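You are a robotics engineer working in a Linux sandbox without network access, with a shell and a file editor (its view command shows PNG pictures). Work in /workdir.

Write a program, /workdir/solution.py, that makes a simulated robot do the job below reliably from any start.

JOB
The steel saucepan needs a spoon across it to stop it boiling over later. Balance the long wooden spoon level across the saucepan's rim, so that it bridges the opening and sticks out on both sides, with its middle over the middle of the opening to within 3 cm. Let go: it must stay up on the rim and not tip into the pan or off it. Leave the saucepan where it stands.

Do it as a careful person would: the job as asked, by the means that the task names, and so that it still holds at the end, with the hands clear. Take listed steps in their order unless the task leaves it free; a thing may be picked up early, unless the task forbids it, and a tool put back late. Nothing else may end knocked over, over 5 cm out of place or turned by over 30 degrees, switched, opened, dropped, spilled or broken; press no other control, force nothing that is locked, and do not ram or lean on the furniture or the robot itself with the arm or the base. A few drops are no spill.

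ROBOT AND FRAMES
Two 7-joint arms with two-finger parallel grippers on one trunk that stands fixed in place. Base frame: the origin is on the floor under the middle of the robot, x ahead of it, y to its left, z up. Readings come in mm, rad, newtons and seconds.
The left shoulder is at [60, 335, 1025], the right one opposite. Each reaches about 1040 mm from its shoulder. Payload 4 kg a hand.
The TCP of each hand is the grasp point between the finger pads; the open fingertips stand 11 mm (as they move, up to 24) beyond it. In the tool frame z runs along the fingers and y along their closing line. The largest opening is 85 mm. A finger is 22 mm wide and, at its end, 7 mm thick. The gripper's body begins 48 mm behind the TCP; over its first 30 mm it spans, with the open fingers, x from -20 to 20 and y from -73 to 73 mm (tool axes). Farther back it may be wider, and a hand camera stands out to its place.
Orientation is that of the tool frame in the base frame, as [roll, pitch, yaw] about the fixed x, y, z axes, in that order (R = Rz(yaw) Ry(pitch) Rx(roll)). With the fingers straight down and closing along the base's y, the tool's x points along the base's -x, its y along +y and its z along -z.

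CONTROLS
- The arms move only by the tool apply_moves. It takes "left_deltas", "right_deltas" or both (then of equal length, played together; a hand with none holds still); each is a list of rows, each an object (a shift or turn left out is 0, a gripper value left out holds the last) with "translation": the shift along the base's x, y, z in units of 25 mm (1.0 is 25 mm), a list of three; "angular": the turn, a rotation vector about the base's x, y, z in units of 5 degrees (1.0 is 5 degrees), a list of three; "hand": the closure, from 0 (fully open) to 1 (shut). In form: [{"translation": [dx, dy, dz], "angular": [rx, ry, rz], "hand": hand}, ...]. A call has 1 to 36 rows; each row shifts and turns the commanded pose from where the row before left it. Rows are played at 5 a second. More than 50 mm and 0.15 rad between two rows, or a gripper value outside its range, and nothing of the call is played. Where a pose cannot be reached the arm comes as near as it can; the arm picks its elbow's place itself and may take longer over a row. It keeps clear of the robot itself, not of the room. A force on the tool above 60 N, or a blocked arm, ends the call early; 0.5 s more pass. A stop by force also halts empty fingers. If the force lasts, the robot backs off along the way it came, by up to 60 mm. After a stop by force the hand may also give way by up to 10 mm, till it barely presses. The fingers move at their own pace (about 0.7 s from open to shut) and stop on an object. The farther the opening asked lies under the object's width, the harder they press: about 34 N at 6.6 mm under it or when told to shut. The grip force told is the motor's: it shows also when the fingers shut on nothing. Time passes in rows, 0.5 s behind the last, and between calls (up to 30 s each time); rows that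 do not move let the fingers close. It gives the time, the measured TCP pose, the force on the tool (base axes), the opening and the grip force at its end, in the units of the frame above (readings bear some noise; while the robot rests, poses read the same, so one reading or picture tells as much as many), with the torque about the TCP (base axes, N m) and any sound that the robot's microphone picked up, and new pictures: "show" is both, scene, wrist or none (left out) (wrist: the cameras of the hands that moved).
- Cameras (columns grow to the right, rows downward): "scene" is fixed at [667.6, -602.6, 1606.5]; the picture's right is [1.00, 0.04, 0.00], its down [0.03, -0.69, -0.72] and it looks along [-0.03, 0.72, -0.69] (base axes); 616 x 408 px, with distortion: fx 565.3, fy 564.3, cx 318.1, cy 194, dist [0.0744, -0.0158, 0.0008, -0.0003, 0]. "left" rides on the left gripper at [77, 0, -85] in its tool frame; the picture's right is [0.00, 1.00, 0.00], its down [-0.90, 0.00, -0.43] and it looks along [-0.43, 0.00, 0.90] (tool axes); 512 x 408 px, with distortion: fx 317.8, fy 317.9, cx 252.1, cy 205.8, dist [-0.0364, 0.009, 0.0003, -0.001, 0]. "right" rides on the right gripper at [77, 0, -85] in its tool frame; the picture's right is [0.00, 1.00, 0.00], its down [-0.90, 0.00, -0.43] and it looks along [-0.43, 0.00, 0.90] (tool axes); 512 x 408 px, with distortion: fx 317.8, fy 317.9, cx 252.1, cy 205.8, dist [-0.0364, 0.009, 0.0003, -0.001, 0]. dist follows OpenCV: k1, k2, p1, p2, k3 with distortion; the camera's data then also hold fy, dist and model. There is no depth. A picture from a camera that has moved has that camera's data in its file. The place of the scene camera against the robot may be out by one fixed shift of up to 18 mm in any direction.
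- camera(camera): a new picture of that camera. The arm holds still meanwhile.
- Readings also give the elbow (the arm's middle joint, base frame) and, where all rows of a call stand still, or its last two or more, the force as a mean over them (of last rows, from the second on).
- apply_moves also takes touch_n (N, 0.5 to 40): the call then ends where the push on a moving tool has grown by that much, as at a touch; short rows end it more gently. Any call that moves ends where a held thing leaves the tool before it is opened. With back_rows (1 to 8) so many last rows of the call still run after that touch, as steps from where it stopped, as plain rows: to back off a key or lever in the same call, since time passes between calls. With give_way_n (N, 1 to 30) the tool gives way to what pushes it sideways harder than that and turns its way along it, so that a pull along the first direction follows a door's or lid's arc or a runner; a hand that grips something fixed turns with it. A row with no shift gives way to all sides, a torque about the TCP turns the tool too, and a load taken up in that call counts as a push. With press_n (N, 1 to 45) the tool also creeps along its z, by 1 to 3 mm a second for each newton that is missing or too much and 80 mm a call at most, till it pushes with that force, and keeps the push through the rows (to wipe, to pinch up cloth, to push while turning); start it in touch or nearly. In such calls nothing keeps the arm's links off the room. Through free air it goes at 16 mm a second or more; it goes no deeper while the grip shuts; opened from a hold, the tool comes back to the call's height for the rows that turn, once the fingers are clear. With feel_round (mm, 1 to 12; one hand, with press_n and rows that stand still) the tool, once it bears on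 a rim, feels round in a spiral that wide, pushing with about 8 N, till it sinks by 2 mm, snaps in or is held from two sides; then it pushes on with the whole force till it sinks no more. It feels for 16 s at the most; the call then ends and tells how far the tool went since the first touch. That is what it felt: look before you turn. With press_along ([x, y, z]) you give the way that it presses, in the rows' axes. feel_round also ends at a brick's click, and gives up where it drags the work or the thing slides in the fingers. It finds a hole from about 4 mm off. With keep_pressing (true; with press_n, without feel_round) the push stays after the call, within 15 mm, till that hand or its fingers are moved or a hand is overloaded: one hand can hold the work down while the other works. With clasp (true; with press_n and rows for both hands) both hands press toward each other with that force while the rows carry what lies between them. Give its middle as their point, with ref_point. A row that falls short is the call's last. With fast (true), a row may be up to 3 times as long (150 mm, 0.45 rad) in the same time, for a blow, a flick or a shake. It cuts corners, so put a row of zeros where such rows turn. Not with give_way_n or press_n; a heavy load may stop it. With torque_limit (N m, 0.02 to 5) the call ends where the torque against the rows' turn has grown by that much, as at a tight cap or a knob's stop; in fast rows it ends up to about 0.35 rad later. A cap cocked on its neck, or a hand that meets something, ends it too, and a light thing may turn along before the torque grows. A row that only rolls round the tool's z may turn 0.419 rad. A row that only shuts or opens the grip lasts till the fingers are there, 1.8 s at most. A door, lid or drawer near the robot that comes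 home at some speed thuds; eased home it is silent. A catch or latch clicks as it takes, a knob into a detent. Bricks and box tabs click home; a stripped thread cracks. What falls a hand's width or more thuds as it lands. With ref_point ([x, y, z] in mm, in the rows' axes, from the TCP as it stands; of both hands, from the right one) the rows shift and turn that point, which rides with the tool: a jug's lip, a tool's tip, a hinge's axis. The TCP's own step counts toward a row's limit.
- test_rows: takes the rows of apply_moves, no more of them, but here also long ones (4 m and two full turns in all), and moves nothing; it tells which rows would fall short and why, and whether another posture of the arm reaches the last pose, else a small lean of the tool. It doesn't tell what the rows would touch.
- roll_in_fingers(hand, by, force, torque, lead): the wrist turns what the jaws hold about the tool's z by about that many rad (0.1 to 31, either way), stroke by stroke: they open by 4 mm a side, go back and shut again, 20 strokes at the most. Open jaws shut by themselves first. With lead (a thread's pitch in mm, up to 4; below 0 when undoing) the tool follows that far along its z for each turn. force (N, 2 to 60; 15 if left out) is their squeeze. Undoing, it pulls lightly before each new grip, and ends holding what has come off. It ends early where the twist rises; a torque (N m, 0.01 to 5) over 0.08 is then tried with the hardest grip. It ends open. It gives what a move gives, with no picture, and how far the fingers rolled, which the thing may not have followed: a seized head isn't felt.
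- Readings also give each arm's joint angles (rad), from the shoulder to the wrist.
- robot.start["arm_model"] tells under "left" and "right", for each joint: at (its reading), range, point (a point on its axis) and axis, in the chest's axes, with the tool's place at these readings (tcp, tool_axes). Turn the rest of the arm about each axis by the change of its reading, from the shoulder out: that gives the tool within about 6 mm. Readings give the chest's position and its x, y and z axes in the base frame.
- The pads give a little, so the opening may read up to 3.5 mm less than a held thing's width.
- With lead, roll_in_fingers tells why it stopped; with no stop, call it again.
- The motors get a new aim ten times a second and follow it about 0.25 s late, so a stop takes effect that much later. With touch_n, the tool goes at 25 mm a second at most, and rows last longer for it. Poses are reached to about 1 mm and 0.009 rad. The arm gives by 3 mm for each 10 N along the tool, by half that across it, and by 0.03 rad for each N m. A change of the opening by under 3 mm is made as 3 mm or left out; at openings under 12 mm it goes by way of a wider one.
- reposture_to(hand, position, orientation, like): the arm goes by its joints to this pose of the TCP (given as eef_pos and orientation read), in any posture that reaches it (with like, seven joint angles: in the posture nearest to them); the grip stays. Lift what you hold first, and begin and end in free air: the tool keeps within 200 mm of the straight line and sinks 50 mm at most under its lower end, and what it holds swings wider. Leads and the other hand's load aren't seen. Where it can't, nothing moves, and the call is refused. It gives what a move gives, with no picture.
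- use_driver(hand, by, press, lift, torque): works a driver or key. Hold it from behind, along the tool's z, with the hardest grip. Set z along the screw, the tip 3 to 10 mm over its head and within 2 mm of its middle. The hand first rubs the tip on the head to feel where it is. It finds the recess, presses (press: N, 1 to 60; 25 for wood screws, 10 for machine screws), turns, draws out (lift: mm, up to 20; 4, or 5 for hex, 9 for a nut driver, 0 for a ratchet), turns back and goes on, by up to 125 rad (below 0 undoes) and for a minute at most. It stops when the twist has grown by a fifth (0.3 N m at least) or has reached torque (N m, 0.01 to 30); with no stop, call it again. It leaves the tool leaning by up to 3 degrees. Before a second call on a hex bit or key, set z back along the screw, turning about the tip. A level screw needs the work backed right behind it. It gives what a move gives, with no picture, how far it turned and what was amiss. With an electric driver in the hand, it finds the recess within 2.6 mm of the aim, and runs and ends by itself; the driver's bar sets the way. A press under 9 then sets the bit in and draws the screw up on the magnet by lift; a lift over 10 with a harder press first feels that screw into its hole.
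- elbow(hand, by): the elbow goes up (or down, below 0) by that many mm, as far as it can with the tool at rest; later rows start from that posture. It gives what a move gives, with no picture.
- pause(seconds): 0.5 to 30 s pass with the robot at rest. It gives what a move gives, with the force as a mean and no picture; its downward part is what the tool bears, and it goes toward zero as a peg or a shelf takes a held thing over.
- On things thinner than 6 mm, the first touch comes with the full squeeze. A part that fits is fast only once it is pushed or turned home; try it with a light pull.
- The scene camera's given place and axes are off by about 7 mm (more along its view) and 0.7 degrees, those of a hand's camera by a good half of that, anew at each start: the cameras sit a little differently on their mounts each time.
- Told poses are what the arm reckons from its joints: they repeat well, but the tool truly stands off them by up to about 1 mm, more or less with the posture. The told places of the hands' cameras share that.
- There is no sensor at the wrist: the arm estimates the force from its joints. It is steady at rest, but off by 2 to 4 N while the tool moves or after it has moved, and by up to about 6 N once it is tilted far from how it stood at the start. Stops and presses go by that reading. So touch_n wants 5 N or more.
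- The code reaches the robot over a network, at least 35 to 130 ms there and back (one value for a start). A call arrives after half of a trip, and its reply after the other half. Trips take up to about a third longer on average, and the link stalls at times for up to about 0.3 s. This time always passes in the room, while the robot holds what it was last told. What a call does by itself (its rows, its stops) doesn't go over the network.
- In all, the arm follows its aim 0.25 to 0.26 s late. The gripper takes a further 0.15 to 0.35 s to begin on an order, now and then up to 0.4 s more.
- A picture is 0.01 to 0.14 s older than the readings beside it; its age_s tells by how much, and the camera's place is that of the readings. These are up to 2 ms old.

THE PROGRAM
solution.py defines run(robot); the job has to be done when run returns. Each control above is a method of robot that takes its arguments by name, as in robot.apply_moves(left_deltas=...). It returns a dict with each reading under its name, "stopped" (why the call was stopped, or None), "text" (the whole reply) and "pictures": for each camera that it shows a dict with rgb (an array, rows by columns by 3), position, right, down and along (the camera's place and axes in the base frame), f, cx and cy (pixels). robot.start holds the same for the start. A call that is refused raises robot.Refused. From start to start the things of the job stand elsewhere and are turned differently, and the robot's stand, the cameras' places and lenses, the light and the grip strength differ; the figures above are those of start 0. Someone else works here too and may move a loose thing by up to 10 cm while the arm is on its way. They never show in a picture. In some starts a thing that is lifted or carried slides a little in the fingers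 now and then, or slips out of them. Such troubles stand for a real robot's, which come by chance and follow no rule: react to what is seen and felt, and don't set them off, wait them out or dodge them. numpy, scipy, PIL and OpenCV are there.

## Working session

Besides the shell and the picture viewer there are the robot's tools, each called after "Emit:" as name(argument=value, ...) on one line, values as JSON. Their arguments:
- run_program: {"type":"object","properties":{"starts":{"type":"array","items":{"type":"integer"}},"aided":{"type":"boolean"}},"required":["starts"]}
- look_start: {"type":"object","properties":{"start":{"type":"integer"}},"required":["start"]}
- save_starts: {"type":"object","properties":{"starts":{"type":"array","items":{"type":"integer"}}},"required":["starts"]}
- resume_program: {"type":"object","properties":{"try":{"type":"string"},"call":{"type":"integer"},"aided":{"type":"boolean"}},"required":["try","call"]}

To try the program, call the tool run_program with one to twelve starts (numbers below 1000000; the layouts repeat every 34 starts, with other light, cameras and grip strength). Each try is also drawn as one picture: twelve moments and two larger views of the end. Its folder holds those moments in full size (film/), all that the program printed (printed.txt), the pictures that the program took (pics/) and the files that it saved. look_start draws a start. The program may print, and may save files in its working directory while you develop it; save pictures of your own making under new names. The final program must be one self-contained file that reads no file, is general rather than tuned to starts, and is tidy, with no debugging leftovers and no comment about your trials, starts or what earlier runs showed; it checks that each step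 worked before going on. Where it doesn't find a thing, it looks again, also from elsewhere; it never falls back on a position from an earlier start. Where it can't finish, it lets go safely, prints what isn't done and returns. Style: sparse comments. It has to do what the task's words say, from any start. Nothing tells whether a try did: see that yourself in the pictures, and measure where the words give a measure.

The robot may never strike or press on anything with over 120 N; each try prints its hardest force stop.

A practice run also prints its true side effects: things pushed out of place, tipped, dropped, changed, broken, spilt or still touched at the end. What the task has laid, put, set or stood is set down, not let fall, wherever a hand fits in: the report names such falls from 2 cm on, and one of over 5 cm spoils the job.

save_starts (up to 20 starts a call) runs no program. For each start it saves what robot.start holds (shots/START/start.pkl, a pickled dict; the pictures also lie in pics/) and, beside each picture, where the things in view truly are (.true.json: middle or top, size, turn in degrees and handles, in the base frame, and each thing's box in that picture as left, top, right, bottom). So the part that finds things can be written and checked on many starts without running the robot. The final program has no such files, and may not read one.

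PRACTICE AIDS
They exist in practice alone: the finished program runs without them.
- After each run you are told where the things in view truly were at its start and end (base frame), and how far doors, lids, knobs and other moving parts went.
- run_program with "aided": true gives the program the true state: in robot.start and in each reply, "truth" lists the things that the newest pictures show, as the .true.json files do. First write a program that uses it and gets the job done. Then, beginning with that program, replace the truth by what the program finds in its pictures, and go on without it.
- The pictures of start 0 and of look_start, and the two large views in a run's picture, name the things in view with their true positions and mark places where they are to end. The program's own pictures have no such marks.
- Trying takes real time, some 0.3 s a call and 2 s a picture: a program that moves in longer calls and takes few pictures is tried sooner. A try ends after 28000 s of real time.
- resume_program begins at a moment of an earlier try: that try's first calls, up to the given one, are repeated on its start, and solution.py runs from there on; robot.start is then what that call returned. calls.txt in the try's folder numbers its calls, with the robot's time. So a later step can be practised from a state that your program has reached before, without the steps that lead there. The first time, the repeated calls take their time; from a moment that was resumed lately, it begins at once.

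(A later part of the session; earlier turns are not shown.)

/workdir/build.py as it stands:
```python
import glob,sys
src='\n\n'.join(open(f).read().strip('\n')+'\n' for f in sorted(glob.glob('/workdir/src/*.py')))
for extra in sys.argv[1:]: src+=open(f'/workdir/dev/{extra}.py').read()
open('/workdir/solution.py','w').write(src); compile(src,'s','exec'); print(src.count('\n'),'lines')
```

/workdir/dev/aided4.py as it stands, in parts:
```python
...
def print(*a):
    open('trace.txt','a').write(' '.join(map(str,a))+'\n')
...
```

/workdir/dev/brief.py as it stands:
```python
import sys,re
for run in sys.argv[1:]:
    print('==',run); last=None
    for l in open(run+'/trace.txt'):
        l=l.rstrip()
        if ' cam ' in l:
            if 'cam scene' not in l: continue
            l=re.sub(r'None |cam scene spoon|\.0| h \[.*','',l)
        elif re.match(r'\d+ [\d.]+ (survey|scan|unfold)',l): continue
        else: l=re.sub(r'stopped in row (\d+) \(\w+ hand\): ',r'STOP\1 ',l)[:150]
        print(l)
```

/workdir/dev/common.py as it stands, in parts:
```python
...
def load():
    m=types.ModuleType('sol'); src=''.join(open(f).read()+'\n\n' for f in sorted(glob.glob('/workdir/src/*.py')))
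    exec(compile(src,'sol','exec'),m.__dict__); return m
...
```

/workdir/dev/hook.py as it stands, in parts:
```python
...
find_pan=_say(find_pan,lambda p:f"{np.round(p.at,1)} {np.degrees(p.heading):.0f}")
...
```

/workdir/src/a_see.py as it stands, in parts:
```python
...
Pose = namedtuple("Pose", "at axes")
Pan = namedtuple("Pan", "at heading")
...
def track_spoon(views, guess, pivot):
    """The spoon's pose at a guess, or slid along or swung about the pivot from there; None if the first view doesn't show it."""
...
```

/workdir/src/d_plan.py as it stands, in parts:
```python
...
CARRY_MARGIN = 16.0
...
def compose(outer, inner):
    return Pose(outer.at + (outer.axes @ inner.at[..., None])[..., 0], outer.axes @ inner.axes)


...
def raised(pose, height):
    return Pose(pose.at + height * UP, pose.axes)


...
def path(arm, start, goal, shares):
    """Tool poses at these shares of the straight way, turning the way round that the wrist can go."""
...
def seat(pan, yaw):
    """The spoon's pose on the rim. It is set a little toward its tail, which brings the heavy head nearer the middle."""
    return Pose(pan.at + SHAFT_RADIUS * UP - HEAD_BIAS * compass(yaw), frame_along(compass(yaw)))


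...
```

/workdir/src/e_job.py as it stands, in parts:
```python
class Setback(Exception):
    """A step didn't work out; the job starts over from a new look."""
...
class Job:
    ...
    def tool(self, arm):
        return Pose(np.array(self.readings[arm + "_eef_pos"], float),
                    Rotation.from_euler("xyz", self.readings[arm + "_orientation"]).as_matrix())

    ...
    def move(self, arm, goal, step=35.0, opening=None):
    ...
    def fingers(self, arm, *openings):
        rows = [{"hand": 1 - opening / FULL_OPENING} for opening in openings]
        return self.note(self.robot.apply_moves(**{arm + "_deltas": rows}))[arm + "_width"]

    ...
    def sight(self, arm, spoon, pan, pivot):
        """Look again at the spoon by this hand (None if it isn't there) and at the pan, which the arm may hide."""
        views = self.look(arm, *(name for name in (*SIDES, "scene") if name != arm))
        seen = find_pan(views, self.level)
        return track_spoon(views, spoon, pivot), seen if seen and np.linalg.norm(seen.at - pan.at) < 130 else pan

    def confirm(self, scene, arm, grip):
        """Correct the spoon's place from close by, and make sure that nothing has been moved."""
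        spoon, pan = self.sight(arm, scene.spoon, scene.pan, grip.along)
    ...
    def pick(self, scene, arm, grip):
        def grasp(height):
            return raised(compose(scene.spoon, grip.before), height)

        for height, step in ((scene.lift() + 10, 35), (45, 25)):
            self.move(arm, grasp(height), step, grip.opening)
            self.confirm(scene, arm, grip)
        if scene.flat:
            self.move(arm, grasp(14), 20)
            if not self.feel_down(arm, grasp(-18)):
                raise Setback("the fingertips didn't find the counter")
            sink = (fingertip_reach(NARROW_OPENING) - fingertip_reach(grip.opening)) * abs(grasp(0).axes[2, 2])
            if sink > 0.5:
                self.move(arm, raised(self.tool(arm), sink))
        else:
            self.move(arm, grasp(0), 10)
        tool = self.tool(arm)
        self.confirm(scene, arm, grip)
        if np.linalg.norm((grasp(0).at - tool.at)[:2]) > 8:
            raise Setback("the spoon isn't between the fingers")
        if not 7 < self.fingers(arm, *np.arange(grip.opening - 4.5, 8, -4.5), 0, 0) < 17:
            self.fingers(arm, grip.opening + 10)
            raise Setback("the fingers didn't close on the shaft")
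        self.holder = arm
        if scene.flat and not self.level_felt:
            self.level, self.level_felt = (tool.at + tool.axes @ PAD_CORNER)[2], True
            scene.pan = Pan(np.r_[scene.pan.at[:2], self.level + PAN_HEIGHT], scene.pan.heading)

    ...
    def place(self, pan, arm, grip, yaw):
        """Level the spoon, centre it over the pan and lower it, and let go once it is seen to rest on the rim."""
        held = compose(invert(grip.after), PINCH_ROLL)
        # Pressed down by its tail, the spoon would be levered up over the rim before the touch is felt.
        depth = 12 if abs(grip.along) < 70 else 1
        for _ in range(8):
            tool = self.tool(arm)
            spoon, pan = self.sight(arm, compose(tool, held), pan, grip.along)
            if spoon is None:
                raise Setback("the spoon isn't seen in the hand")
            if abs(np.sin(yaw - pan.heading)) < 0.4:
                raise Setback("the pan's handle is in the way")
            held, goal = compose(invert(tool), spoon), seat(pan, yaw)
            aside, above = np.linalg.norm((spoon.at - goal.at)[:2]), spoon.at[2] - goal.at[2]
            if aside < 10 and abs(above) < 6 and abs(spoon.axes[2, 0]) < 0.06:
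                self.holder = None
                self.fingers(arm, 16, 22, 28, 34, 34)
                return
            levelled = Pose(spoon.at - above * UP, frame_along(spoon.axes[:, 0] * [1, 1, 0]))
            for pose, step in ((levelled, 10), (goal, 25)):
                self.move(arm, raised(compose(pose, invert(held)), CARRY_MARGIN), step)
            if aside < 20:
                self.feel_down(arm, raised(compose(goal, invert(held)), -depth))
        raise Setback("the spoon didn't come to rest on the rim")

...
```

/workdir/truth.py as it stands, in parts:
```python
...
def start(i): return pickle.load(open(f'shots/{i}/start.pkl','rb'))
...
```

View /workdir/runs/012_start22/film.png

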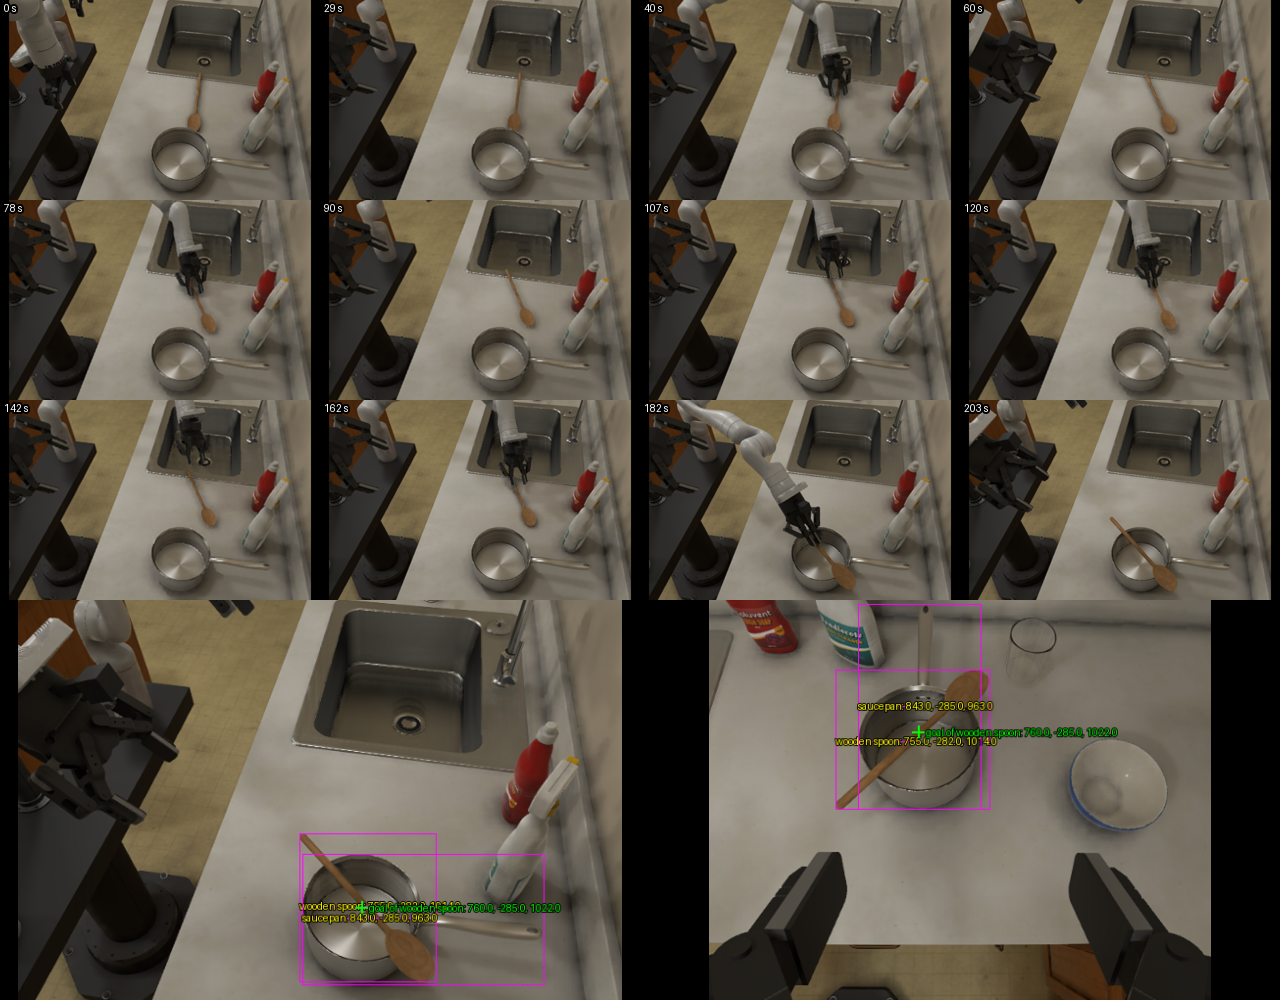

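```bash
cd /workdir; python - <<'E'
s=open('src/e_job.py').read()
s=s.replace('''        seen = find_pan(views, self.level)
        return track_spoon(views, spoon, pivot), seen if seen and np.linalg.norm(seen.at - pan.at) < 130 else pan
''','''        seen = find_pan(views, self.level)
        if seen and np.linalg.norm(seen.at - pan.at) < 130:
            pan = Pan(seen.at, pan.heading)
        return track_spoon(views, spoon, pivot), pan
''')
s=s.replace('''            if abs(np.sin(yaw - pan.heading)) < 0.4:
                raise Setback("the pan's handle is in the way")
''','')
s=s.replace('''        if np.linalg.norm((grasp(0).at - tool.at)[:2]) > 8:''','''        if abs((grasp(0).at - tool.at) @ scene.spoon.axes[:, 1]) > 8:''')
open('src/e_job.py','w').write(s)
E
cat > dev/drop.py <<'E'

_place=Job.place
def _drop(self,pan,arm,grip,yaw):
    Job.place=_place
    rng=np.random.default_rng(int(abs(self.robot.start['left_eef_pos'][0]*10+self.robot.start['right_eef_pos'][1]*1000)))
    goal=raised(compose(seat(pan,yaw),grip.after),CARRY_MARGIN)
    way=path(arm,self.tool(arm),goal,np.linspace(0,1,101)); d=np.linalg.norm(way.at-goal.at,axis=1)
    want=rng.uniform(45,170); k=np.argmin(abs(d-want))
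    self.move(arm,Pose(way.at[k],way.axes[k]),25); print('DROP at',d[k].round())
    self.holder=None; self.fingers(arm,30,30,30); self.failures.clear()
    raise Setback('test drop')
Job.place=_drop
E
python build.py hook drop; for r in 15 12 2 27; do python dev/brief.py runs/012_start$r | grep -A3 -E "place/sight|survey|plan" | grep -E "sight|survey|plan|track"; done
```

```text
795 lines
11 survey  [818, 16, 922] yaw -90 tilt 0 [914, 930]
      plan cost 14.5 left s -20 face 24 lean 52 yaw -54
20 pick/confirm/sight  [818, 16, 922] yaw -90 tilt 0 [914, 930]
38 place/sight  [826, 3, 1029] yaw -66 tilt 6 [1018, 1040]
      track_spoon [ 830.8    4.  1028.9] yaw -65.5 pitch 1.2
43 place/sight  [758, -249, 1022] yaw -53 tilt 5 [1002, 1042]
      track_spoon [ 760.9 -245.6 1026.1] yaw -53.2 pitch -3.8
50 place/sight  [771, -256, 1014] yaw -54 tilt 2 [1005, 1023]
      track_spoon [ 774.7 -253.  1016.3] yaw -53.8 pitch 0.3
61 survey  [770, -256, 1014] yaw -54 tilt 1 [1005, 1023]
11 survey  [750, 75, 922] yaw -45 tilt 0 [914, 930]
      plan cost 13.7 left s -115 face 0 lean 45 yaw -12
20 pick/confirm/sight  [750, 75, 922] yaw -45 tilt 0 [914, 930]
36 place/sight  [750, 76, 1027] yaw -45 tilt 3 [1015, 1039]
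      track_spoon [ 751.3   78.8 1025.7] yaw -45.2 pitch -0.9
41 place/sight  [793, 223, 1027] yaw -12 tilt 2 [1015, 1039]
      track_spoon [ 793.7  225.8 1026. ] yaw -11.7 pitch -1.1
47 place/sight  [796, 224, 1014] yaw -12 tilt 1 [1006, 1023]
      track_spoon [ 796.3  225.9 1013.9] yaw -12.3 pitch 0.3
58 survey  [796, 224, 1014] yaw -12 tilt 1 [1005, 1023]
11 survey  [592, -31, 923] yaw -90 tilt 1 [913, 932]
      plan cost 4.0 left s 0 face 0 lean 52 yaw -48
20 pick/confirm/sight  [592, -31, 923] yaw -90 tilt 1 [913, 932]
37 place/sight  [600, -46, 1031] yaw -87 tilt 11 [1017, 1046]
      track_spoon [ 603.3  -48.6 1029.5] yaw -87.1 pitch -0.3
42 place/sight  [676, -336, 1029] yaw -48 tilt 8 [1017, 1041]
      track_spoon [ 681.1 -336.8 1027.1] yaw -48.1 pitch 0.0
49 place/sight  [680, -333, 1014] yaw -48 tilt 7 [1003, 1025]
      track_spoon [ 684.7 -334.5 1012.1] yaw -47.8 pitch 0.1
60 survey  [679, -334, 1014] yaw -48 tilt 1 [1005, 1023]
11 survey  [668, -174, 922] yaw -90 tilt 0 [914, 930]
      plan cost 6.2 left s -40 face 0 lean 52 yaw -48
20 pick/confirm/sight  [668, -174, 922] yaw -90 tilt 0 [914, 930]
36 place/sight  [669, -175, 1029] yaw -90 tilt 6 [1018, 1039]
      track_spoon [ 668.8 -172.9 1027.6] yaw -89.8 pitch 0.8
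41 place/sight  [805, -229, 1029] yaw -47 tilt 2 [1018, 1040]
      track_spoon [ 806.5 -227.6 1026.6] yaw -47.5 pitch -0.1
48 place/sight  [803, -230, 1014] yaw -48 tilt 2 [1005, 1023]
      track_spoon [ 803.5 -227.8 1012. ] yaw -48.1 pitch 0.7
59 survey  [803, -230, 1014] yaw -48 tilt 1 [1005, 1023]
```

Emit:
run_program(starts=[0,4,6,7,8,10,11,16], aided=true)

```text
start 0: the program ran to its end; ended at 105 s after 90 calls; force stops 0; side effects: none; picture: runs/013_start0/film.png
truly, at the start (base frame, mm): wooden spoon middle [656.0, 105.0, 923.0], turned -90.0 degrees; saucepan middle [797.0, -150.0, 963.0], turned 0.0 degrees; cereal bowl middle [654.0, -450.0, 948.0], turned -180.0 degrees
truly, at the end (base frame, mm): wooden spoon middle [708.0, -148.0, 1014.0], turned -48.0 degrees; saucepan middle [797.0, -150.0, 963.0], turned 0.0 degrees; cereal bowl middle [654.0, -450.0, 948.0], turned -180.0 degrees
truly, parts that move: spray bottle trigger turns from 0 (shut) to 20 (open) degrees: -0 at the start, -0 to -0 on the way, -0 at the end; towel drawer slides from 0 (shut) to 400 (open) mm: 0 at the start, 0 to 0 on the way, 0 at the end
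DROP at 151.0
Looking again: test drop.
The spoon lies across the rim, its middle 5 mm from the middle of the opening.

start 4: the program ran to its end; ended at 132 s after 137 calls; force stops 0; side effects: none; picture: runs/013_start4/film.png
truly, at the start (base frame, mm): wooden spoon middle [505.0, 160.0, 922.0], turned -90.0 degrees; saucepan middle [817.0, -38.0, 963.0], turned 90.0 degrees
truly, at the end (base frame, mm): wooden spoon middle [778.0, -86.0, 995.0], turned -51.0 degrees; saucepan middle [817.0, -38.0, 963.0], turned 90.0 degrees; cereal bowl middle [700.0, -423.0, 948.0], turned 180.0 degrees
truly, parts that move: towel drawer slides from 0 (shut) to 400 (open) mm: 0 at the start, 0 to 0 on the way, 0 at the end; spray bottle trigger turns from 0 (shut) to 20 (open) degrees: -0 at the start, -0 to -0 on the way, -0 at the end
DROP at 68.0
Looking again: test drop.
Looking again: there is no safe way to take the spoon to the pan.
Looking again: there is no safe way to take the spoon to the pan.
Looking again: there is no safe way to take the spoon to the pan.
Looking again: there is no safe way to take the spoon to the pan.
Looking again: there is no safe way to take the spoon to the pan.
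Looking again: there is no safe way to take the spoon to the pan.
Looking again: there is no safe way to take the spoon to the pan.
Not done: the spoon isn't balanced across the saucepan (there is no safe way to take the spoon to the pan).

start 6: the program ran to its end; ended at 119 s after 93 calls; force stops 0; side effects: none; picture: runs/013_start6/film.png
truly, at the start (base frame, mm): wooden spoon middle [508.0, 71.0, 922.0], turned -90.0 degrees; saucepan middle [709.0, -200.0, 963.0], turned 0.0 degrees
truly, at the end (base frame, mm): wooden spoon middle [623.0, -194.0, 1014.0], turned -84.0 degrees; saucepan middle [709.0, -200.0, 963.0], turned 0.0 degrees; spray bottle trigger middle [885.0, -28.0, 1139.0], turned to -0.0 degrees (shut 0.0, open 20.0); cereal bowl middle [566.0, -500.0, 948.0], turned 180.0 degrees
truly, parts that move: spray bottle trigger turns from 0 (shut) to 20 (open) degrees: -0 at the start, -0 to -0 on the way, -0 at the end; towel drawer slides from 0 (shut) to 400 (open) mm: 0 at the start, 0 to 0 on the way, 0 at the end
DROP at 154.0
Looking again: test drop.
The spoon lies across the rim, its middle 8 mm from the middle of the opening.

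start 7: the program ran to its end; ended at 128 s after 116 calls; force stops 0; side effects: none; picture: runs/013_start7/film.png
truly, at the start (base frame, mm): wooden spoon middle [538.0, -224.0, 922.0], turned -90.0 degrees; saucepan middle [807.0, -250.0, 963.0], turned 0.0 degrees
truly, at the end (base frame, mm): wooden spoon middle [721.0, -244.0, 1014.0], turned -60.0 degrees; saucepan middle [807.0, -250.0, 963.0], turned 0.0 degrees; cereal bowl middle [664.0, -550.0, 948.0], turned 180.0 degrees
truly, parts that move: towel drawer slides from 0 (shut) to 400 (open) mm: 0 at the start, 0 to 0 on the way, 0 at the end; spray bottle trigger turns from 0 (shut) to 20 (open) degrees: -0 at the start, -0 to -0 on the way, -0 at the end
Looking again: the spoon isn't where it was seen.
DROP at 171.0
Looking again: test drop.
The spoon lies across the rim, its middle 6 mm from the middle of the opening.

start 8: the program ran to its end; ended at 133 s after 117 calls; force stops 0; side effects: none; picture: runs/013_start8/film.png
truly, at the start (base frame, mm): wooden spoon middle [513.0, -129.0, 922.0], turned -90.0 degrees; saucepan middle [739.0, -153.0, 963.0], turned 119.0 degrees
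truly, at the end (base frame, mm): wooden spoon middle [784.0, -223.0, 1014.0], turned -131.0 degrees; saucepan middle [739.0, -153.0, 963.0], turned 119.0 degrees; cereal bowl middle [700.0, -482.0, 948.0], turned -180.0 degrees
truly, parts that move: towel drawer slides from 0 (shut) to 400 (open) mm: 0 at the start, 0 to 0 on the way, 0 at the end; spray bottle trigger turns from 0 (shut) to 20 (open) degrees: -0 at the start, -0 to -0 on the way, -0 at the end
Looking again: the spoon isn't where it was seen.
DROP at 155.0
Looking again: test drop.
The spoon lies across the rim, its middle 3 mm from the middle of the opening.

start 10: the program ran to its end; ended at 134 s after 117 calls; force stops 0; side effects: none; picture: runs/013_start10/film.png
truly, at the start (base frame, mm): wooden spoon middle [561.0, 11.0, 922.0], turned -90.0 degrees; saucepan middle [797.0, -200.0, 963.0], turned 0.0 degrees; cereal bowl middle [654.0, -500.0, 948.0], turned -180.0 degrees
truly, at the end (base frame, mm): wooden spoon middle [707.0, -191.0, 1014.0], turned -54.0 degrees; saucepan middle [797.0, -200.0, 963.0], turned 0.0 degrees; cereal bowl middle [654.0, -500.0, 948.0], turned -180.0 degrees
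truly, parts that move: towel drawer slides from 0 (shut) to 400 (open) mm: 0 at the start, 0 to 0 on the way, 0 at the end; spray bottle trigger turns from 0 (shut) to 20 (open) degrees: -0 at the start, -0 to -0 on the way, -0 at the end
Looking again: the spoon isn't where it was seen.
DROP at 117.0
Looking again: test drop.
The spoon lies across the rim, its middle 10 mm from the middle of the opening.

start 11: the program ran to its end; ended at 218 s after 179 calls; force stops 0; side effects: wooden spoon tipped; picture: runs/013_start11/film.png
truly, at the start (base frame, mm): wooden spoon middle [559.0, -20.0, 923.0], turned -90.0 degrees; saucepan middle [771.0, -250.0, 963.0], turned 0.0 degrees
truly, at the end (base frame, mm): wooden spoon middle [684.0, -237.0, 1012.0], turned -66.0 degrees; saucepan middle [771.0, -250.0, 963.0], turned 0.0 degrees; cereal bowl middle [628.0, -550.0, 948.0], turned 180.0 degrees
truly, parts that move: towel drawer slides from 0 (shut) to 400 (open) mm: 0 at the start, 0 to 0 on the way, 0 at the end; spray bottle trigger turns from 0 (shut) to 20 (open) degrees: -0 at the start, -0 to -0 on the way, -0 at the end
Looking again: the spoon isn't where it was seen.
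Looking again: the spoon slipped out of the fingers.
Looking again: the spoon slipped out of the fingers.
DROP at 145.0
Looking again: test drop.
The spoon lies across the rim, its middle 12 mm from the middle of the opening.

start 16: the program ran to its end; ended at 117 s after 95 calls; force stops 0; side effects: none; picture: runs/013_start16/film.png
truly, at the start (base frame, mm): wooden spoon middle [579.0, -79.0, 922.0], turned -90.0 degrees; saucepan middle [843.0, -294.0, 963.0], turned 0.0 degrees
truly, at the end (base frame, mm): wooden spoon middle [793.0, -292.0, 1014.0], turned -41.0 degrees; saucepan middle [878.0, -290.0, 963.0], turned 3.0 degrees
truly, parts that move: towel drawer slides from 0 (shut) to 400 (open) mm: 0 at the start, 0 to 0 on the way, 0 at the end; spray bottle trigger turns from 0 (shut) to 20 (open) degrees: -0 at the start, -0 to -0 on the way, -0 at the end
DROP at 116.0
Looking again: test drop.
The spoon lies across the rim, its middle 2 mm from the middle of the opening.
```

```bash
cd /workdir; cat >> dev/brief.py <<'E'
E
python dev/brief.py runs/013_start16 | sed -n 22,200p; python - <<'E'
import json
L=json.load(open('/workdir/runs/013_start16/log.json')); p=None
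for e in L:
    for t in e['truth'] or []:
        if t['name']=='saucepan' and t['centre']!=p: p=t['centre']; print(e['n'],e['tag'],p,t['yaw'])
E
```

```text
31 45.7 pick/fingers right [582.2, -106.6, 940.8] w 10.9 F [1.2, 0.4, 0.0] j [0.0, 0.7, -0.1, 1.5, -0.7, 1.1, 1.8]
32 46.9 lift/move right [581.9, -106.0, 961.6] w 10.9 F [0.0, 1.1, -2.8] j [0.0, 0.6, -0.1, 1.4, -0.6, 1.1, 1.8]
33 47.9 lift/move right [598.9, -127.3, 961.0] w 10.9 F [2.7, 0.5, -1.5] j [0.0, 0.6, -0.1, 1.4, -0.6, 1.1, 1.8]
34 49.5 lift/move right [598.8, -127.0, 1049.9] w 10.9 F [-0.3, 1.3, -1.8] j [0.0, 0.6, -0.1, 1.2, -0.6, 1.3, 1.6]
35 51.1 _drop/move right [675.9, -219.3, 1048.3] w 10.9 F [1.0, 0.1, -0.6] j [-0.1, 0.7, 0.0, 1.1, -0.6, 1.3, 1.5]
36 52.9 _drop/fingers right [675.7, -219.1, 1048.5] w 30.0 F [1.3, -0.1, 0.0] j [-0.1, 0.7, 0.0, 1.1, -0.6, 1.3, 1.5]
37 54.1  right [676.2, -218.8, 1088.6] w 30.0 F [0.7, 0.4, -0.7] j [-0.1, 0.7, 0.0, 1.0, -0.6, 1.4, 1.5]
46 survey  [683, -190, 922] yaw -109 tilt 13 [909, 935]
      find_spoon [ 683.  -191.6  920. ] yaw -108.8 pitch -0.0
      find_pan [ 758.4 -293.3 1006.8] 0
      plan cost 15.8 left s -20 face 24 lean 52 yaw -42
51 68.5  right [495.8, -340.8, 1338.9] w 85.1 F [0.4, 1.6, 1.7] j [0.1, -0.1, 0.3, 1.3, -0.3, 1.3, 0.1]
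52 72.4 pick/move left [688.6, -161.4, 1055.8] w 45.1 F [0.5, -1.6, 0.7] j [0.2, 1.0, -0.5, 0.7, -0.4, 1.0, 1.2]
55 pick/confirm/sight  [683, -190, 922] yaw -109 tilt 13 [909, 935]
      find_pan [ 758.  -292.5 1006.8] 100
      track_spoon [ 683.5 -191.6  920.2] yaw -109.1 pitch 0.7
56 74.9 pick/move left [688.7, -160.8, 983.1] w 45.1 F [0.8, -1.8, 0.0] j [0.2, 1.1, -0.6, 0.8, -0.4, 0.9, 1.3]
59 pick/confirm/sight  [683, -190, 922] yaw -109 tilt 13 [909, 935]
      find_pan [ 758.2 -292.8 1006.8] 106
      track_spoon [ 683.5 -191.7  920.2] yaw -109.1 pitch 0.5
60 77.2 pick/move left [689.5, -161.3, 950.2] w 45.1 F [-0.2, -2.2, -0.4] j [0.2, 1.1, -0.6, 0.9, -0.4, 0.8, 1.3]
61 80.1 pick/feel_down left [689.6, -160.7, 935.9] w 45.1 F [-0.2, -2.8, 1.1] j [0.2, 1.1, -0.6, 0.9, -0.4, 0.8, 1.3] STOP11 the force on the tool cha
62 81.6 pick/feel_down left [689.5, -160.4, 935.9] w 45.1 F [-0.5, -2.4, 1.3] j [0.2, 1.1, -0.6, 0.9, -0.4, 0.8, 1.3] STOP5 the force on the tool chan
63 82.4 pick/move left [689.4, -160.3, 936.4] w 45.1 F [0.0, -2.5, 0.1] j [0.2, 1.1, -0.6, 0.9, -0.4, 0.8, 1.3]
66 pick/confirm/sight  [683, -190, 922] yaw -109 tilt 13 [909, 935]
      find_pan [ 758.  -292.9 1006.8] 116
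      track_spoon [ 683.7 -191.7  920.2] yaw -109.3 pitch 0.7
67 88.6 pick/fingers left [688.4, -161.7, 940.3] w 13.2 F [-1.8, -1.6, 4.7] j [0.2, 1.1, -0.6, 0.9, -0.4, 0.8, 1.3]
68 89.8 lift/move left [688.2, -161.3, 958.4] w 12.3 F [-0.5, -1.1, -1.8] j [0.2, 1.1, -0.6, 0.8, -0.4, 0.9, 1.3]
69 91.4 lift/move left [689.0, -161.1, 1049.5] w 12.3 F [-1.1, -1.8, 0.5] j [0.2, 1.0, -0.5, 0.7, -0.3, 1.1, 1.2]
72 place/sight  [689, -191, 1025] yaw -93 tilt 29 [973, 1076]
      find_pan [ 791.4 -291.8 1006.8] 358
      track_spoon [ 689.1 -189.1 1027.1] yaw -93.0 pitch -12.2
73 93.8 place/move left [688.6, -156.3, 1044.0] w 12.0 F [-1.6, -1.6, 0.3] j [0.1, 1.0, -0.8, 1.0, -0.5, 0.8, 1.5]
74 96.5 place/move left [762.4, -267.5, 1044.1] w 12.0 F [1.1, -0.1, 1.2] j [1.0, 1.0, 0.6, 0.9, -0.7, 0.2, 0.3]
77 place/sight  [790, -289, 1026] yaw -39 tilt 25 [1004, 1048]
      find_pan [ 793.2 -293.1 1006.8] 4
      track_spoon [ 786.5 -285.5 1027.9] yaw -39.5 pitch -0.7
78 98.8 place/move left [761.5, -268.6, 1043.7] w 12.0 F [0.5, -0.9, 1.7] j [1.0, 1.0, 0.6, 0.9, -0.7, 0.2, 0.3]
79 99.6 place/move left [765.3, -269.7, 1044.3] w 12.0 F [0.7, -0.8, 0.8] j [0.9, 1.0, 0.4, 0.9, -0.7, 0.2, 0.4]
80 102.5 place/feel_down left [765.2, -269.8, 1031.5] w 12.0 F [0.1, -0.4, 1.2] j [0.9, 1.0, 0.4, 0.9, -0.7, 0.2, 0.4] STOP11 the force on the tool ch
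81 104.0 place/feel_down left [765.2, -269.8, 1031.6] w 12.0 F [0.4, -0.9, 2.0] j [0.9, 1.0, 0.4, 0.9, -0.7, 0.2, 0.4] STOP4 the force on the tool cha
84 place/sight  [794, -291, 1015] yaw -40 tilt 25 [997, 1033]
      find_pan [ 793.2 -293.2 1006.8] 4
      track_spoon [ 792.  -288.9 1016. ] yaw -40.8 pitch 0.6
85 107.7 place/fingers left [765.0, -269.9, 1031.2] w 33.6 F [0.5, -0.9, 0.9] j [0.9, 1.0, 0.4, 0.9, -0.7, 0.2, 0.4]
86 109.0  left [765.0, -270.1, 1071.4] w 33.9 F [1.4, 0.3, 1.5] j [0.9, 1.0, 0.5, 0.9, -0.7, 0.3, 0.4]
95 survey  [793, -292, 1014] yaw -41 tilt 14 [1000, 1028]
      find_spoon [ 793.  -291.4 1011.7] yaw -40.4 pitch 0.8
      find_pan [ 792.2 -293.6 1006.8] 4
0  [843.0, -294.0, 963.0] 0.0
67 pick/fingers [866.0, -294.0, 963.0] 1.0
68 lift/move [874.0, -294.0, 963.0] 0.0
69 lift/move [877.0, -294.0, 963.0] 0.0
73 place/move [878.0, -290.0, 963.0] 3.0
```

View /workdir/runs/013_start16/film.png

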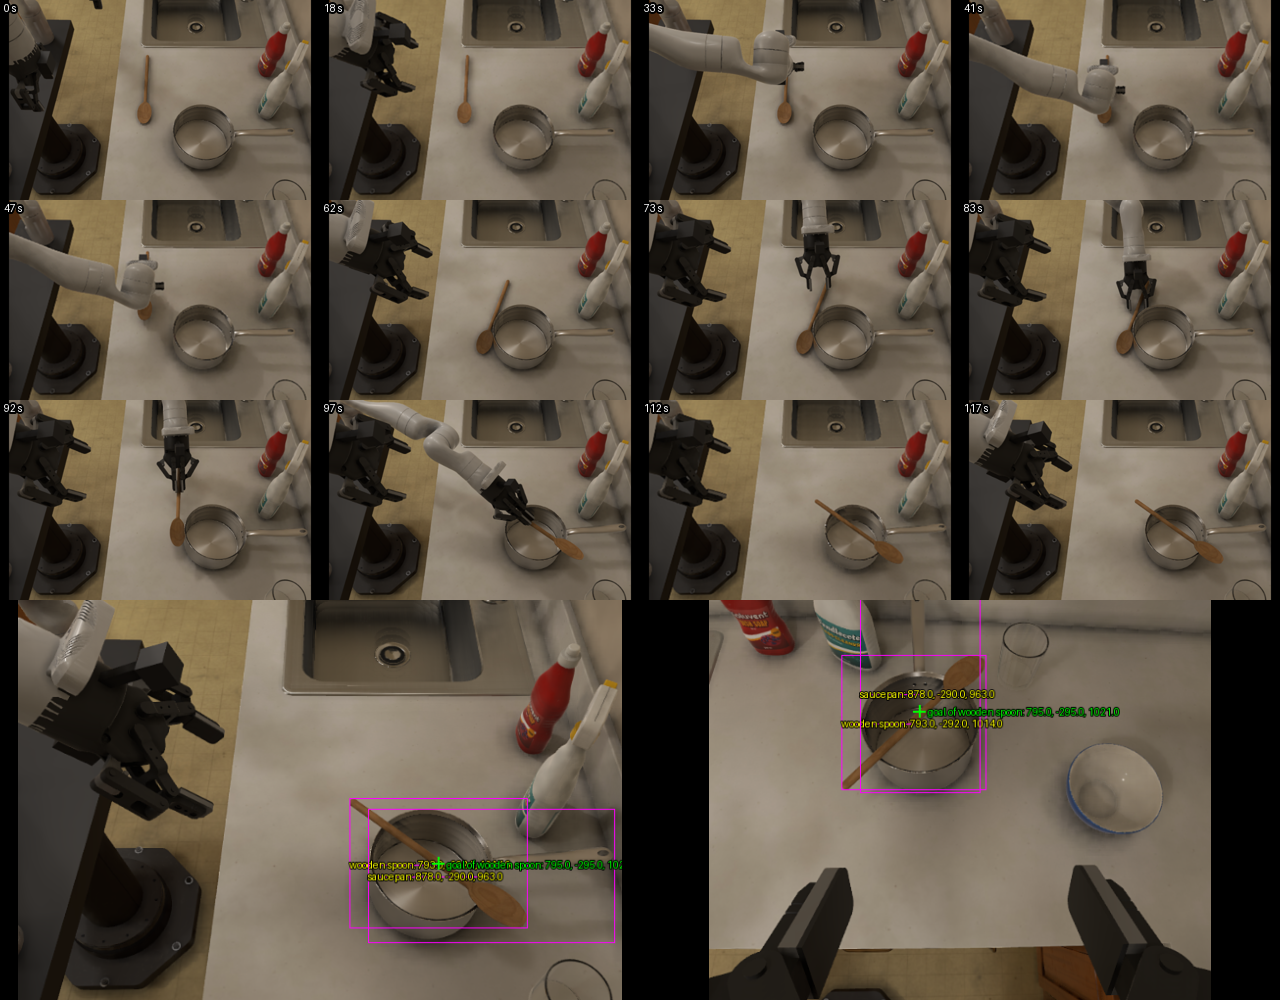

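```bash
cd /workdir; for r in 11 0 4 6 7 8 10; do python dev/brief.py runs/013_start$r | grep -E "==|place/sight|survey|plan|STOP.*held|drop/fingers|find_spoon"; done
```

```text
== runs/013_start11
11 survey  [559, -20, 923] yaw -90 tilt 1 [913, 933]
      find_spoon [563.7 -18.  923.6] yaw -90.3 pitch -1.3
      plan cost 3.0 left s 0 face 0 lean 45 yaw -60
34 survey  [534, -92, 922] yaw -92 tilt 0 [914, 930]
      find_spoon [538.  -90.2 922.4] yaw -92.3 pitch -0.1
      plan cost 2.0 right s 40 face 0 lean 35 yaw -66
55 74.1 lift/move right [532.4, -130.3, 961.1] w 0.0 F [0.1, 2.0, 0.3] j [0.5, 0.9, -0.4, 1.0, 0.7, 1.8, -2.5] STOP3 the held thing left the tool; the
65 survey  [535, -94, 922] yaw -92 tilt 13 [909, 935]
      find_spoon [539.5 -91.2 922.5] yaw -92.2 pitch 0.4
      plan cost 3.9 right s 20 face 0 lean 25 yaw -60
87 112.2 lift/move right [534.1, -118.6, 964.8] w 0.0 F [-0.2, 1.7, 0.2] j [0.4, 0.8, -0.5, 1.1, 0.6, 1.7, -2.5] STOP1 the held thing left the tool; t
97 survey  [537, -94, 922] yaw -91 tilt 13 [909, 935]
      find_spoon [541.8 -91.8 923. ] yaw -91.3 pitch 0.3
      plan cost 4.4 left s 20 face 0 lean 52 yaw -66
121 153.9 _drop/fingers left [587.4, -152.4, 1046.1] w 29.6 F [1.1, -0.7, 2.3] j [0.8, 0.7, 0.6, 1.3, -1.4, 1.2, 1.7]
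131 survey  [533, -143, 919] yaw -97 tilt 172 [907, 931]
      find_spoon [ 536.4 -141.   918.8] yaw -97.5 pitch -1.4
      plan cost 1.7 right s 20 face 0 lean 35 yaw -66
156 place/sight  [533, -144, 1026] yaw -97 tilt 173 [1015, 1038]
161 place/sight  [683, -236, 1027] yaw -66 tilt 176 [1015, 1039]
168 place/sight  [684, -237, 1012] yaw -66 tilt 176 [1001, 1023]
179 survey  [684, -237, 1012] yaw -66 tilt 173 [1000, 1023]
      find_spoon [ 687.6 -235.8 1014.8] yaw -66.1 pitch -1.3
== runs/013_start0
11 survey  [656, 105, 923] yaw -90 tilt 1 [913, 933]
      find_spoon [653.  103.6 922. ] yaw -89.8 pitch -1.3
      plan cost 2.2 left s 20 face 0 lean 45 yaw -66
35 51.0 _drop/fingers left [680.1, -5.6, 1046.4] w 29.5 F [0.4, 0.4, -0.8] j [0.2, 0.8, -0.0, 1.0, -0.8, 1.1, 1.4]
45 survey  [670, 40, 973] yaw -81 tilt 25 [908, 1039]
      find_spoon [667.4  37.7 972.7] yaw -80.6 pitch 21.5
      plan cost 1.5 left s 0 face 0 lean 35 yaw -48
67 place/sight  [672, 41, 1085] yaw -81 tilt 25 [1019, 1150]
72 place/sight  [709, -148, 1030] yaw -48 tilt 9 [1013, 1047]
79 place/sight  [709, -148, 1014] yaw -48 tilt 7 [1003, 1026]
90 survey  [708, -148, 1014] yaw -48 tilt 1 [1005, 1023]
      find_spoon [ 706.3 -148.6 1011.5] yaw -47.7 pitch 1.0
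== runs/013_start4
11 survey  [505, 160, 922] yaw -90 tilt 0 [914, 930]
      find_spoon [504.6 155.  917.2] yaw -90.4 pitch 1.1
      plan cost 3.1 left s 20 face 0 lean 52 yaw -42
36 54.6 _drop/fingers left [762.8, -80.9, 1045.6] w 30.0 F [-3.5, 1.9, -2.6] j [0.7, 0.8, 0.7, 1.1, -1.4, 0.9, 1.2]
46 survey  [778, -86, 995] yaw -51 tilt 32 [908, 1082]
      find_spoon [775.9 -88.8 988.5] yaw -51.3 pitch -30.5
      plan None
59 survey  [778, -86, 995] yaw -51 tilt 32 [908, 1082]
      find_spoon [776.3 -90.3 988.6] yaw -51.5 pitch -30.5
      plan None
72 survey  [778, -86, 995] yaw -51 tilt 32 [908, 1082]
      find_spoon [776.3 -90.2 989. ] yaw -51.5 pitch -30.5
      plan None
85 survey  [778, -86, 995] yaw -51 tilt 32 [908, 1082]
      find_spoon [776.2 -90.1 988.9] yaw -51.5 pitch -30.5
      plan None
98 survey  [778, -86, 995] yaw -51 tilt 32 [908, 1082]
      find_spoon [776.1 -89.6 988.7] yaw -51.4 pitch -30.5
      plan None
111 survey  [778, -86, 995] yaw -51 tilt 32 [908, 1082]
      find_spoon [776.3 -90.  988.5] yaw -51.5 pitch -30.5
      plan None
124 survey  [778, -86, 995] yaw -51 tilt 32 [908, 1082]
      find_spoon [776.3 -90.  988.6] yaw -51.6 pitch -30.4
      plan None
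137 survey  [778, -86, 995] yaw -51 tilt 32 [908, 1082]
      find_spoon [776.3 -89.7 988.5] yaw -51.3 pitch -30.6
== runs/013_start6
11 survey  [508, 71, 922] yaw -90 tilt 0 [914, 930]
      find_spoon [510.   70.5 921.9] yaw -90.0 pitch -0.4
      plan cost 1.6 left s 0 face 0 lean 35 yaw -72
35 54.7 _drop/fingers left [562.9, -49.4, 1045.4] w 29.9 F [-1.5, 0.3, 0.7] j [0.5, 0.5, 0.2, 1.3, -0.7, 1.1, 1.3]
45 survey  [537, -20, 922] yaw -94 tilt 0 [914, 930]
      find_spoon [539.2 -20.5 923. ] yaw -94.3 pitch -0.4
      plan cost 1.8 left s 20 face 0 lean 45 yaw -84
70 place/sight  [539, -21, 1030] yaw -94 tilt 6 [1019, 1041]
75 place/sight  [626, -194, 1031] yaw -84 tilt 3 [1017, 1044]
82 place/sight  [624, -194, 1014] yaw -84 tilt 2 [1005, 1024]
93 survey  [623, -194, 1014] yaw -84 tilt 1 [1005, 1023]
      find_spoon [ 625.1 -193.3 1016.4] yaw -84.2 pitch -0.5
== runs/013_start7
11 survey  [538, -224, 922] yaw -90 tilt 0 [914, 930]
      find_spoon [ 539.8 -225.2  915.8] yaw -90.2 pitch 0.5
      plan cost 2.1 right s 20 face 0 lean 35 yaw -60
34 survey  [539, -165, 922] yaw -90 tilt 0 [914, 930]
      find_spoon [ 541.8 -166.   915.9] yaw -90.0 pitch 0.5
      plan cost 3.1 right s 40 face 0 lean 35 yaw -60
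58 71.3 _drop/fingers right [580.3, -217.4, 1051.2] w 30.1 F [0.7, -0.8, 1.2] j [0.3, 0.7, -0.5, 1.0, 0.8, 1.8, -2.1]  ['heard: thud']
68 survey  [577, -182, 922] yaw -84 tilt 13 [909, 935]
      find_spoon [ 579.4 -182.   915.9] yaw -84.4 pitch 0.7
      plan cost 2.0 right s 20 face 0 lean 35 yaw -60
93 place/sight  [578, -182, 1030] yaw -85 tilt 8 [1019, 1042]
98 place/sight  [722, -243, 1030] yaw -60 tilt 4 [1019, 1040]
105 place/sight  [721, -244, 1014] yaw -60 tilt 3 [1004, 1024]
116 survey  [721, -244, 1014] yaw -60 tilt 1 [1005, 1023]
      find_spoon [ 723.2 -244.9 1008.7] yaw -59.8 pitch 0.4
== runs/013_start8
11 survey  [513, -129, 922] yaw -90 tilt 0 [914, 930]
      find_spoon [ 518.5 -128.9  923.1] yaw -90.2 pitch -0.1
      plan cost 3.3 right s 20 face 0 lean 35 yaw -24
34 survey  [532, -47, 922] yaw -90 tilt 0 [914, 930]
      find_spoon [537.3 -46.9 921.2] yaw -89.7 pitch -0.0
      plan cost 5.8 left s -20 face 0 lean 52 yaw -24
58 74.5 _drop/fingers left [632.5, -108.1, 1042.7] w 30.4 F [0.0, 3.1, 0.4] j [0.5, 0.6, 0.1, 1.5, -1.1, 0.5, 1.4]
68 survey  [635, -138, 922] yaw -72 tilt 0 [914, 930]
      find_spoon [ 640.8 -138.   923.4] yaw -72.2 pitch -0.3
      plan cost 17.0 right s -20 face 168 lean 35 yaw -132
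94 place/sight  [630, -139, 1031] yaw -85 tilt 6 [1020, 1041]
99 place/sight  [786, -221, 1028] yaw -132 tilt 2 [1018, 1038]
106 place/sight  [784, -224, 1014] yaw -131 tilt 2 [1005, 1023]
117 survey  [784, -223, 1014] yaw -131 tilt 1 [1005, 1023]
      find_spoon [ 786.8 -222.9 1018.3] yaw -131.8 pitch 1.2
== runs/013_start10
11 survey  [561, 11, 922] yaw -90 tilt 0 [914, 930]
      find_spoon [561.8   9.2 917. ] yaw -90.0 pitch 0.5
      plan cost 2.8 left s 0 face 0 lean 45 yaw -60
34 survey  [526, -47, 922] yaw -90 tilt 0 [914, 930]
      find_spoon [526.5 -49.5 917.2] yaw -90.0 pitch 0.5
      plan cost 3.4 right s 20 face 0 lean 25 yaw -42
59 75.2 _drop/fingers right [627.9, -142.8, 1050.8] w 29.6 F [-1.3, -0.3, -1.1] j [0.4, 0.8, -0.4, 0.8, 0.7, 1.7, -1.8]
69 survey  [584, -110, 922] yaw -79 tilt 13 [909, 935]
      find_spoon [ 585.5 -112.1  916.2] yaw -78.8 pitch 0.3
      plan cost 2.0 right s 20 face 0 lean 35 yaw -54
94 place/sight  [584, -111, 1031] yaw -79 tilt 11 [1017, 1044]
99 place/sight  [707, -191, 1030] yaw -54 tilt 7 [1015, 1045]
106 place/sight  [708, -190, 1014] yaw -54 tilt 6 [1003, 1025]
117 survey  [707, -191, 1014] yaw -54 tilt 1 [1005, 1023]
      find_spoon [ 707.3 -192.5 1013.7] yaw -53.9 pitch -0.2
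```

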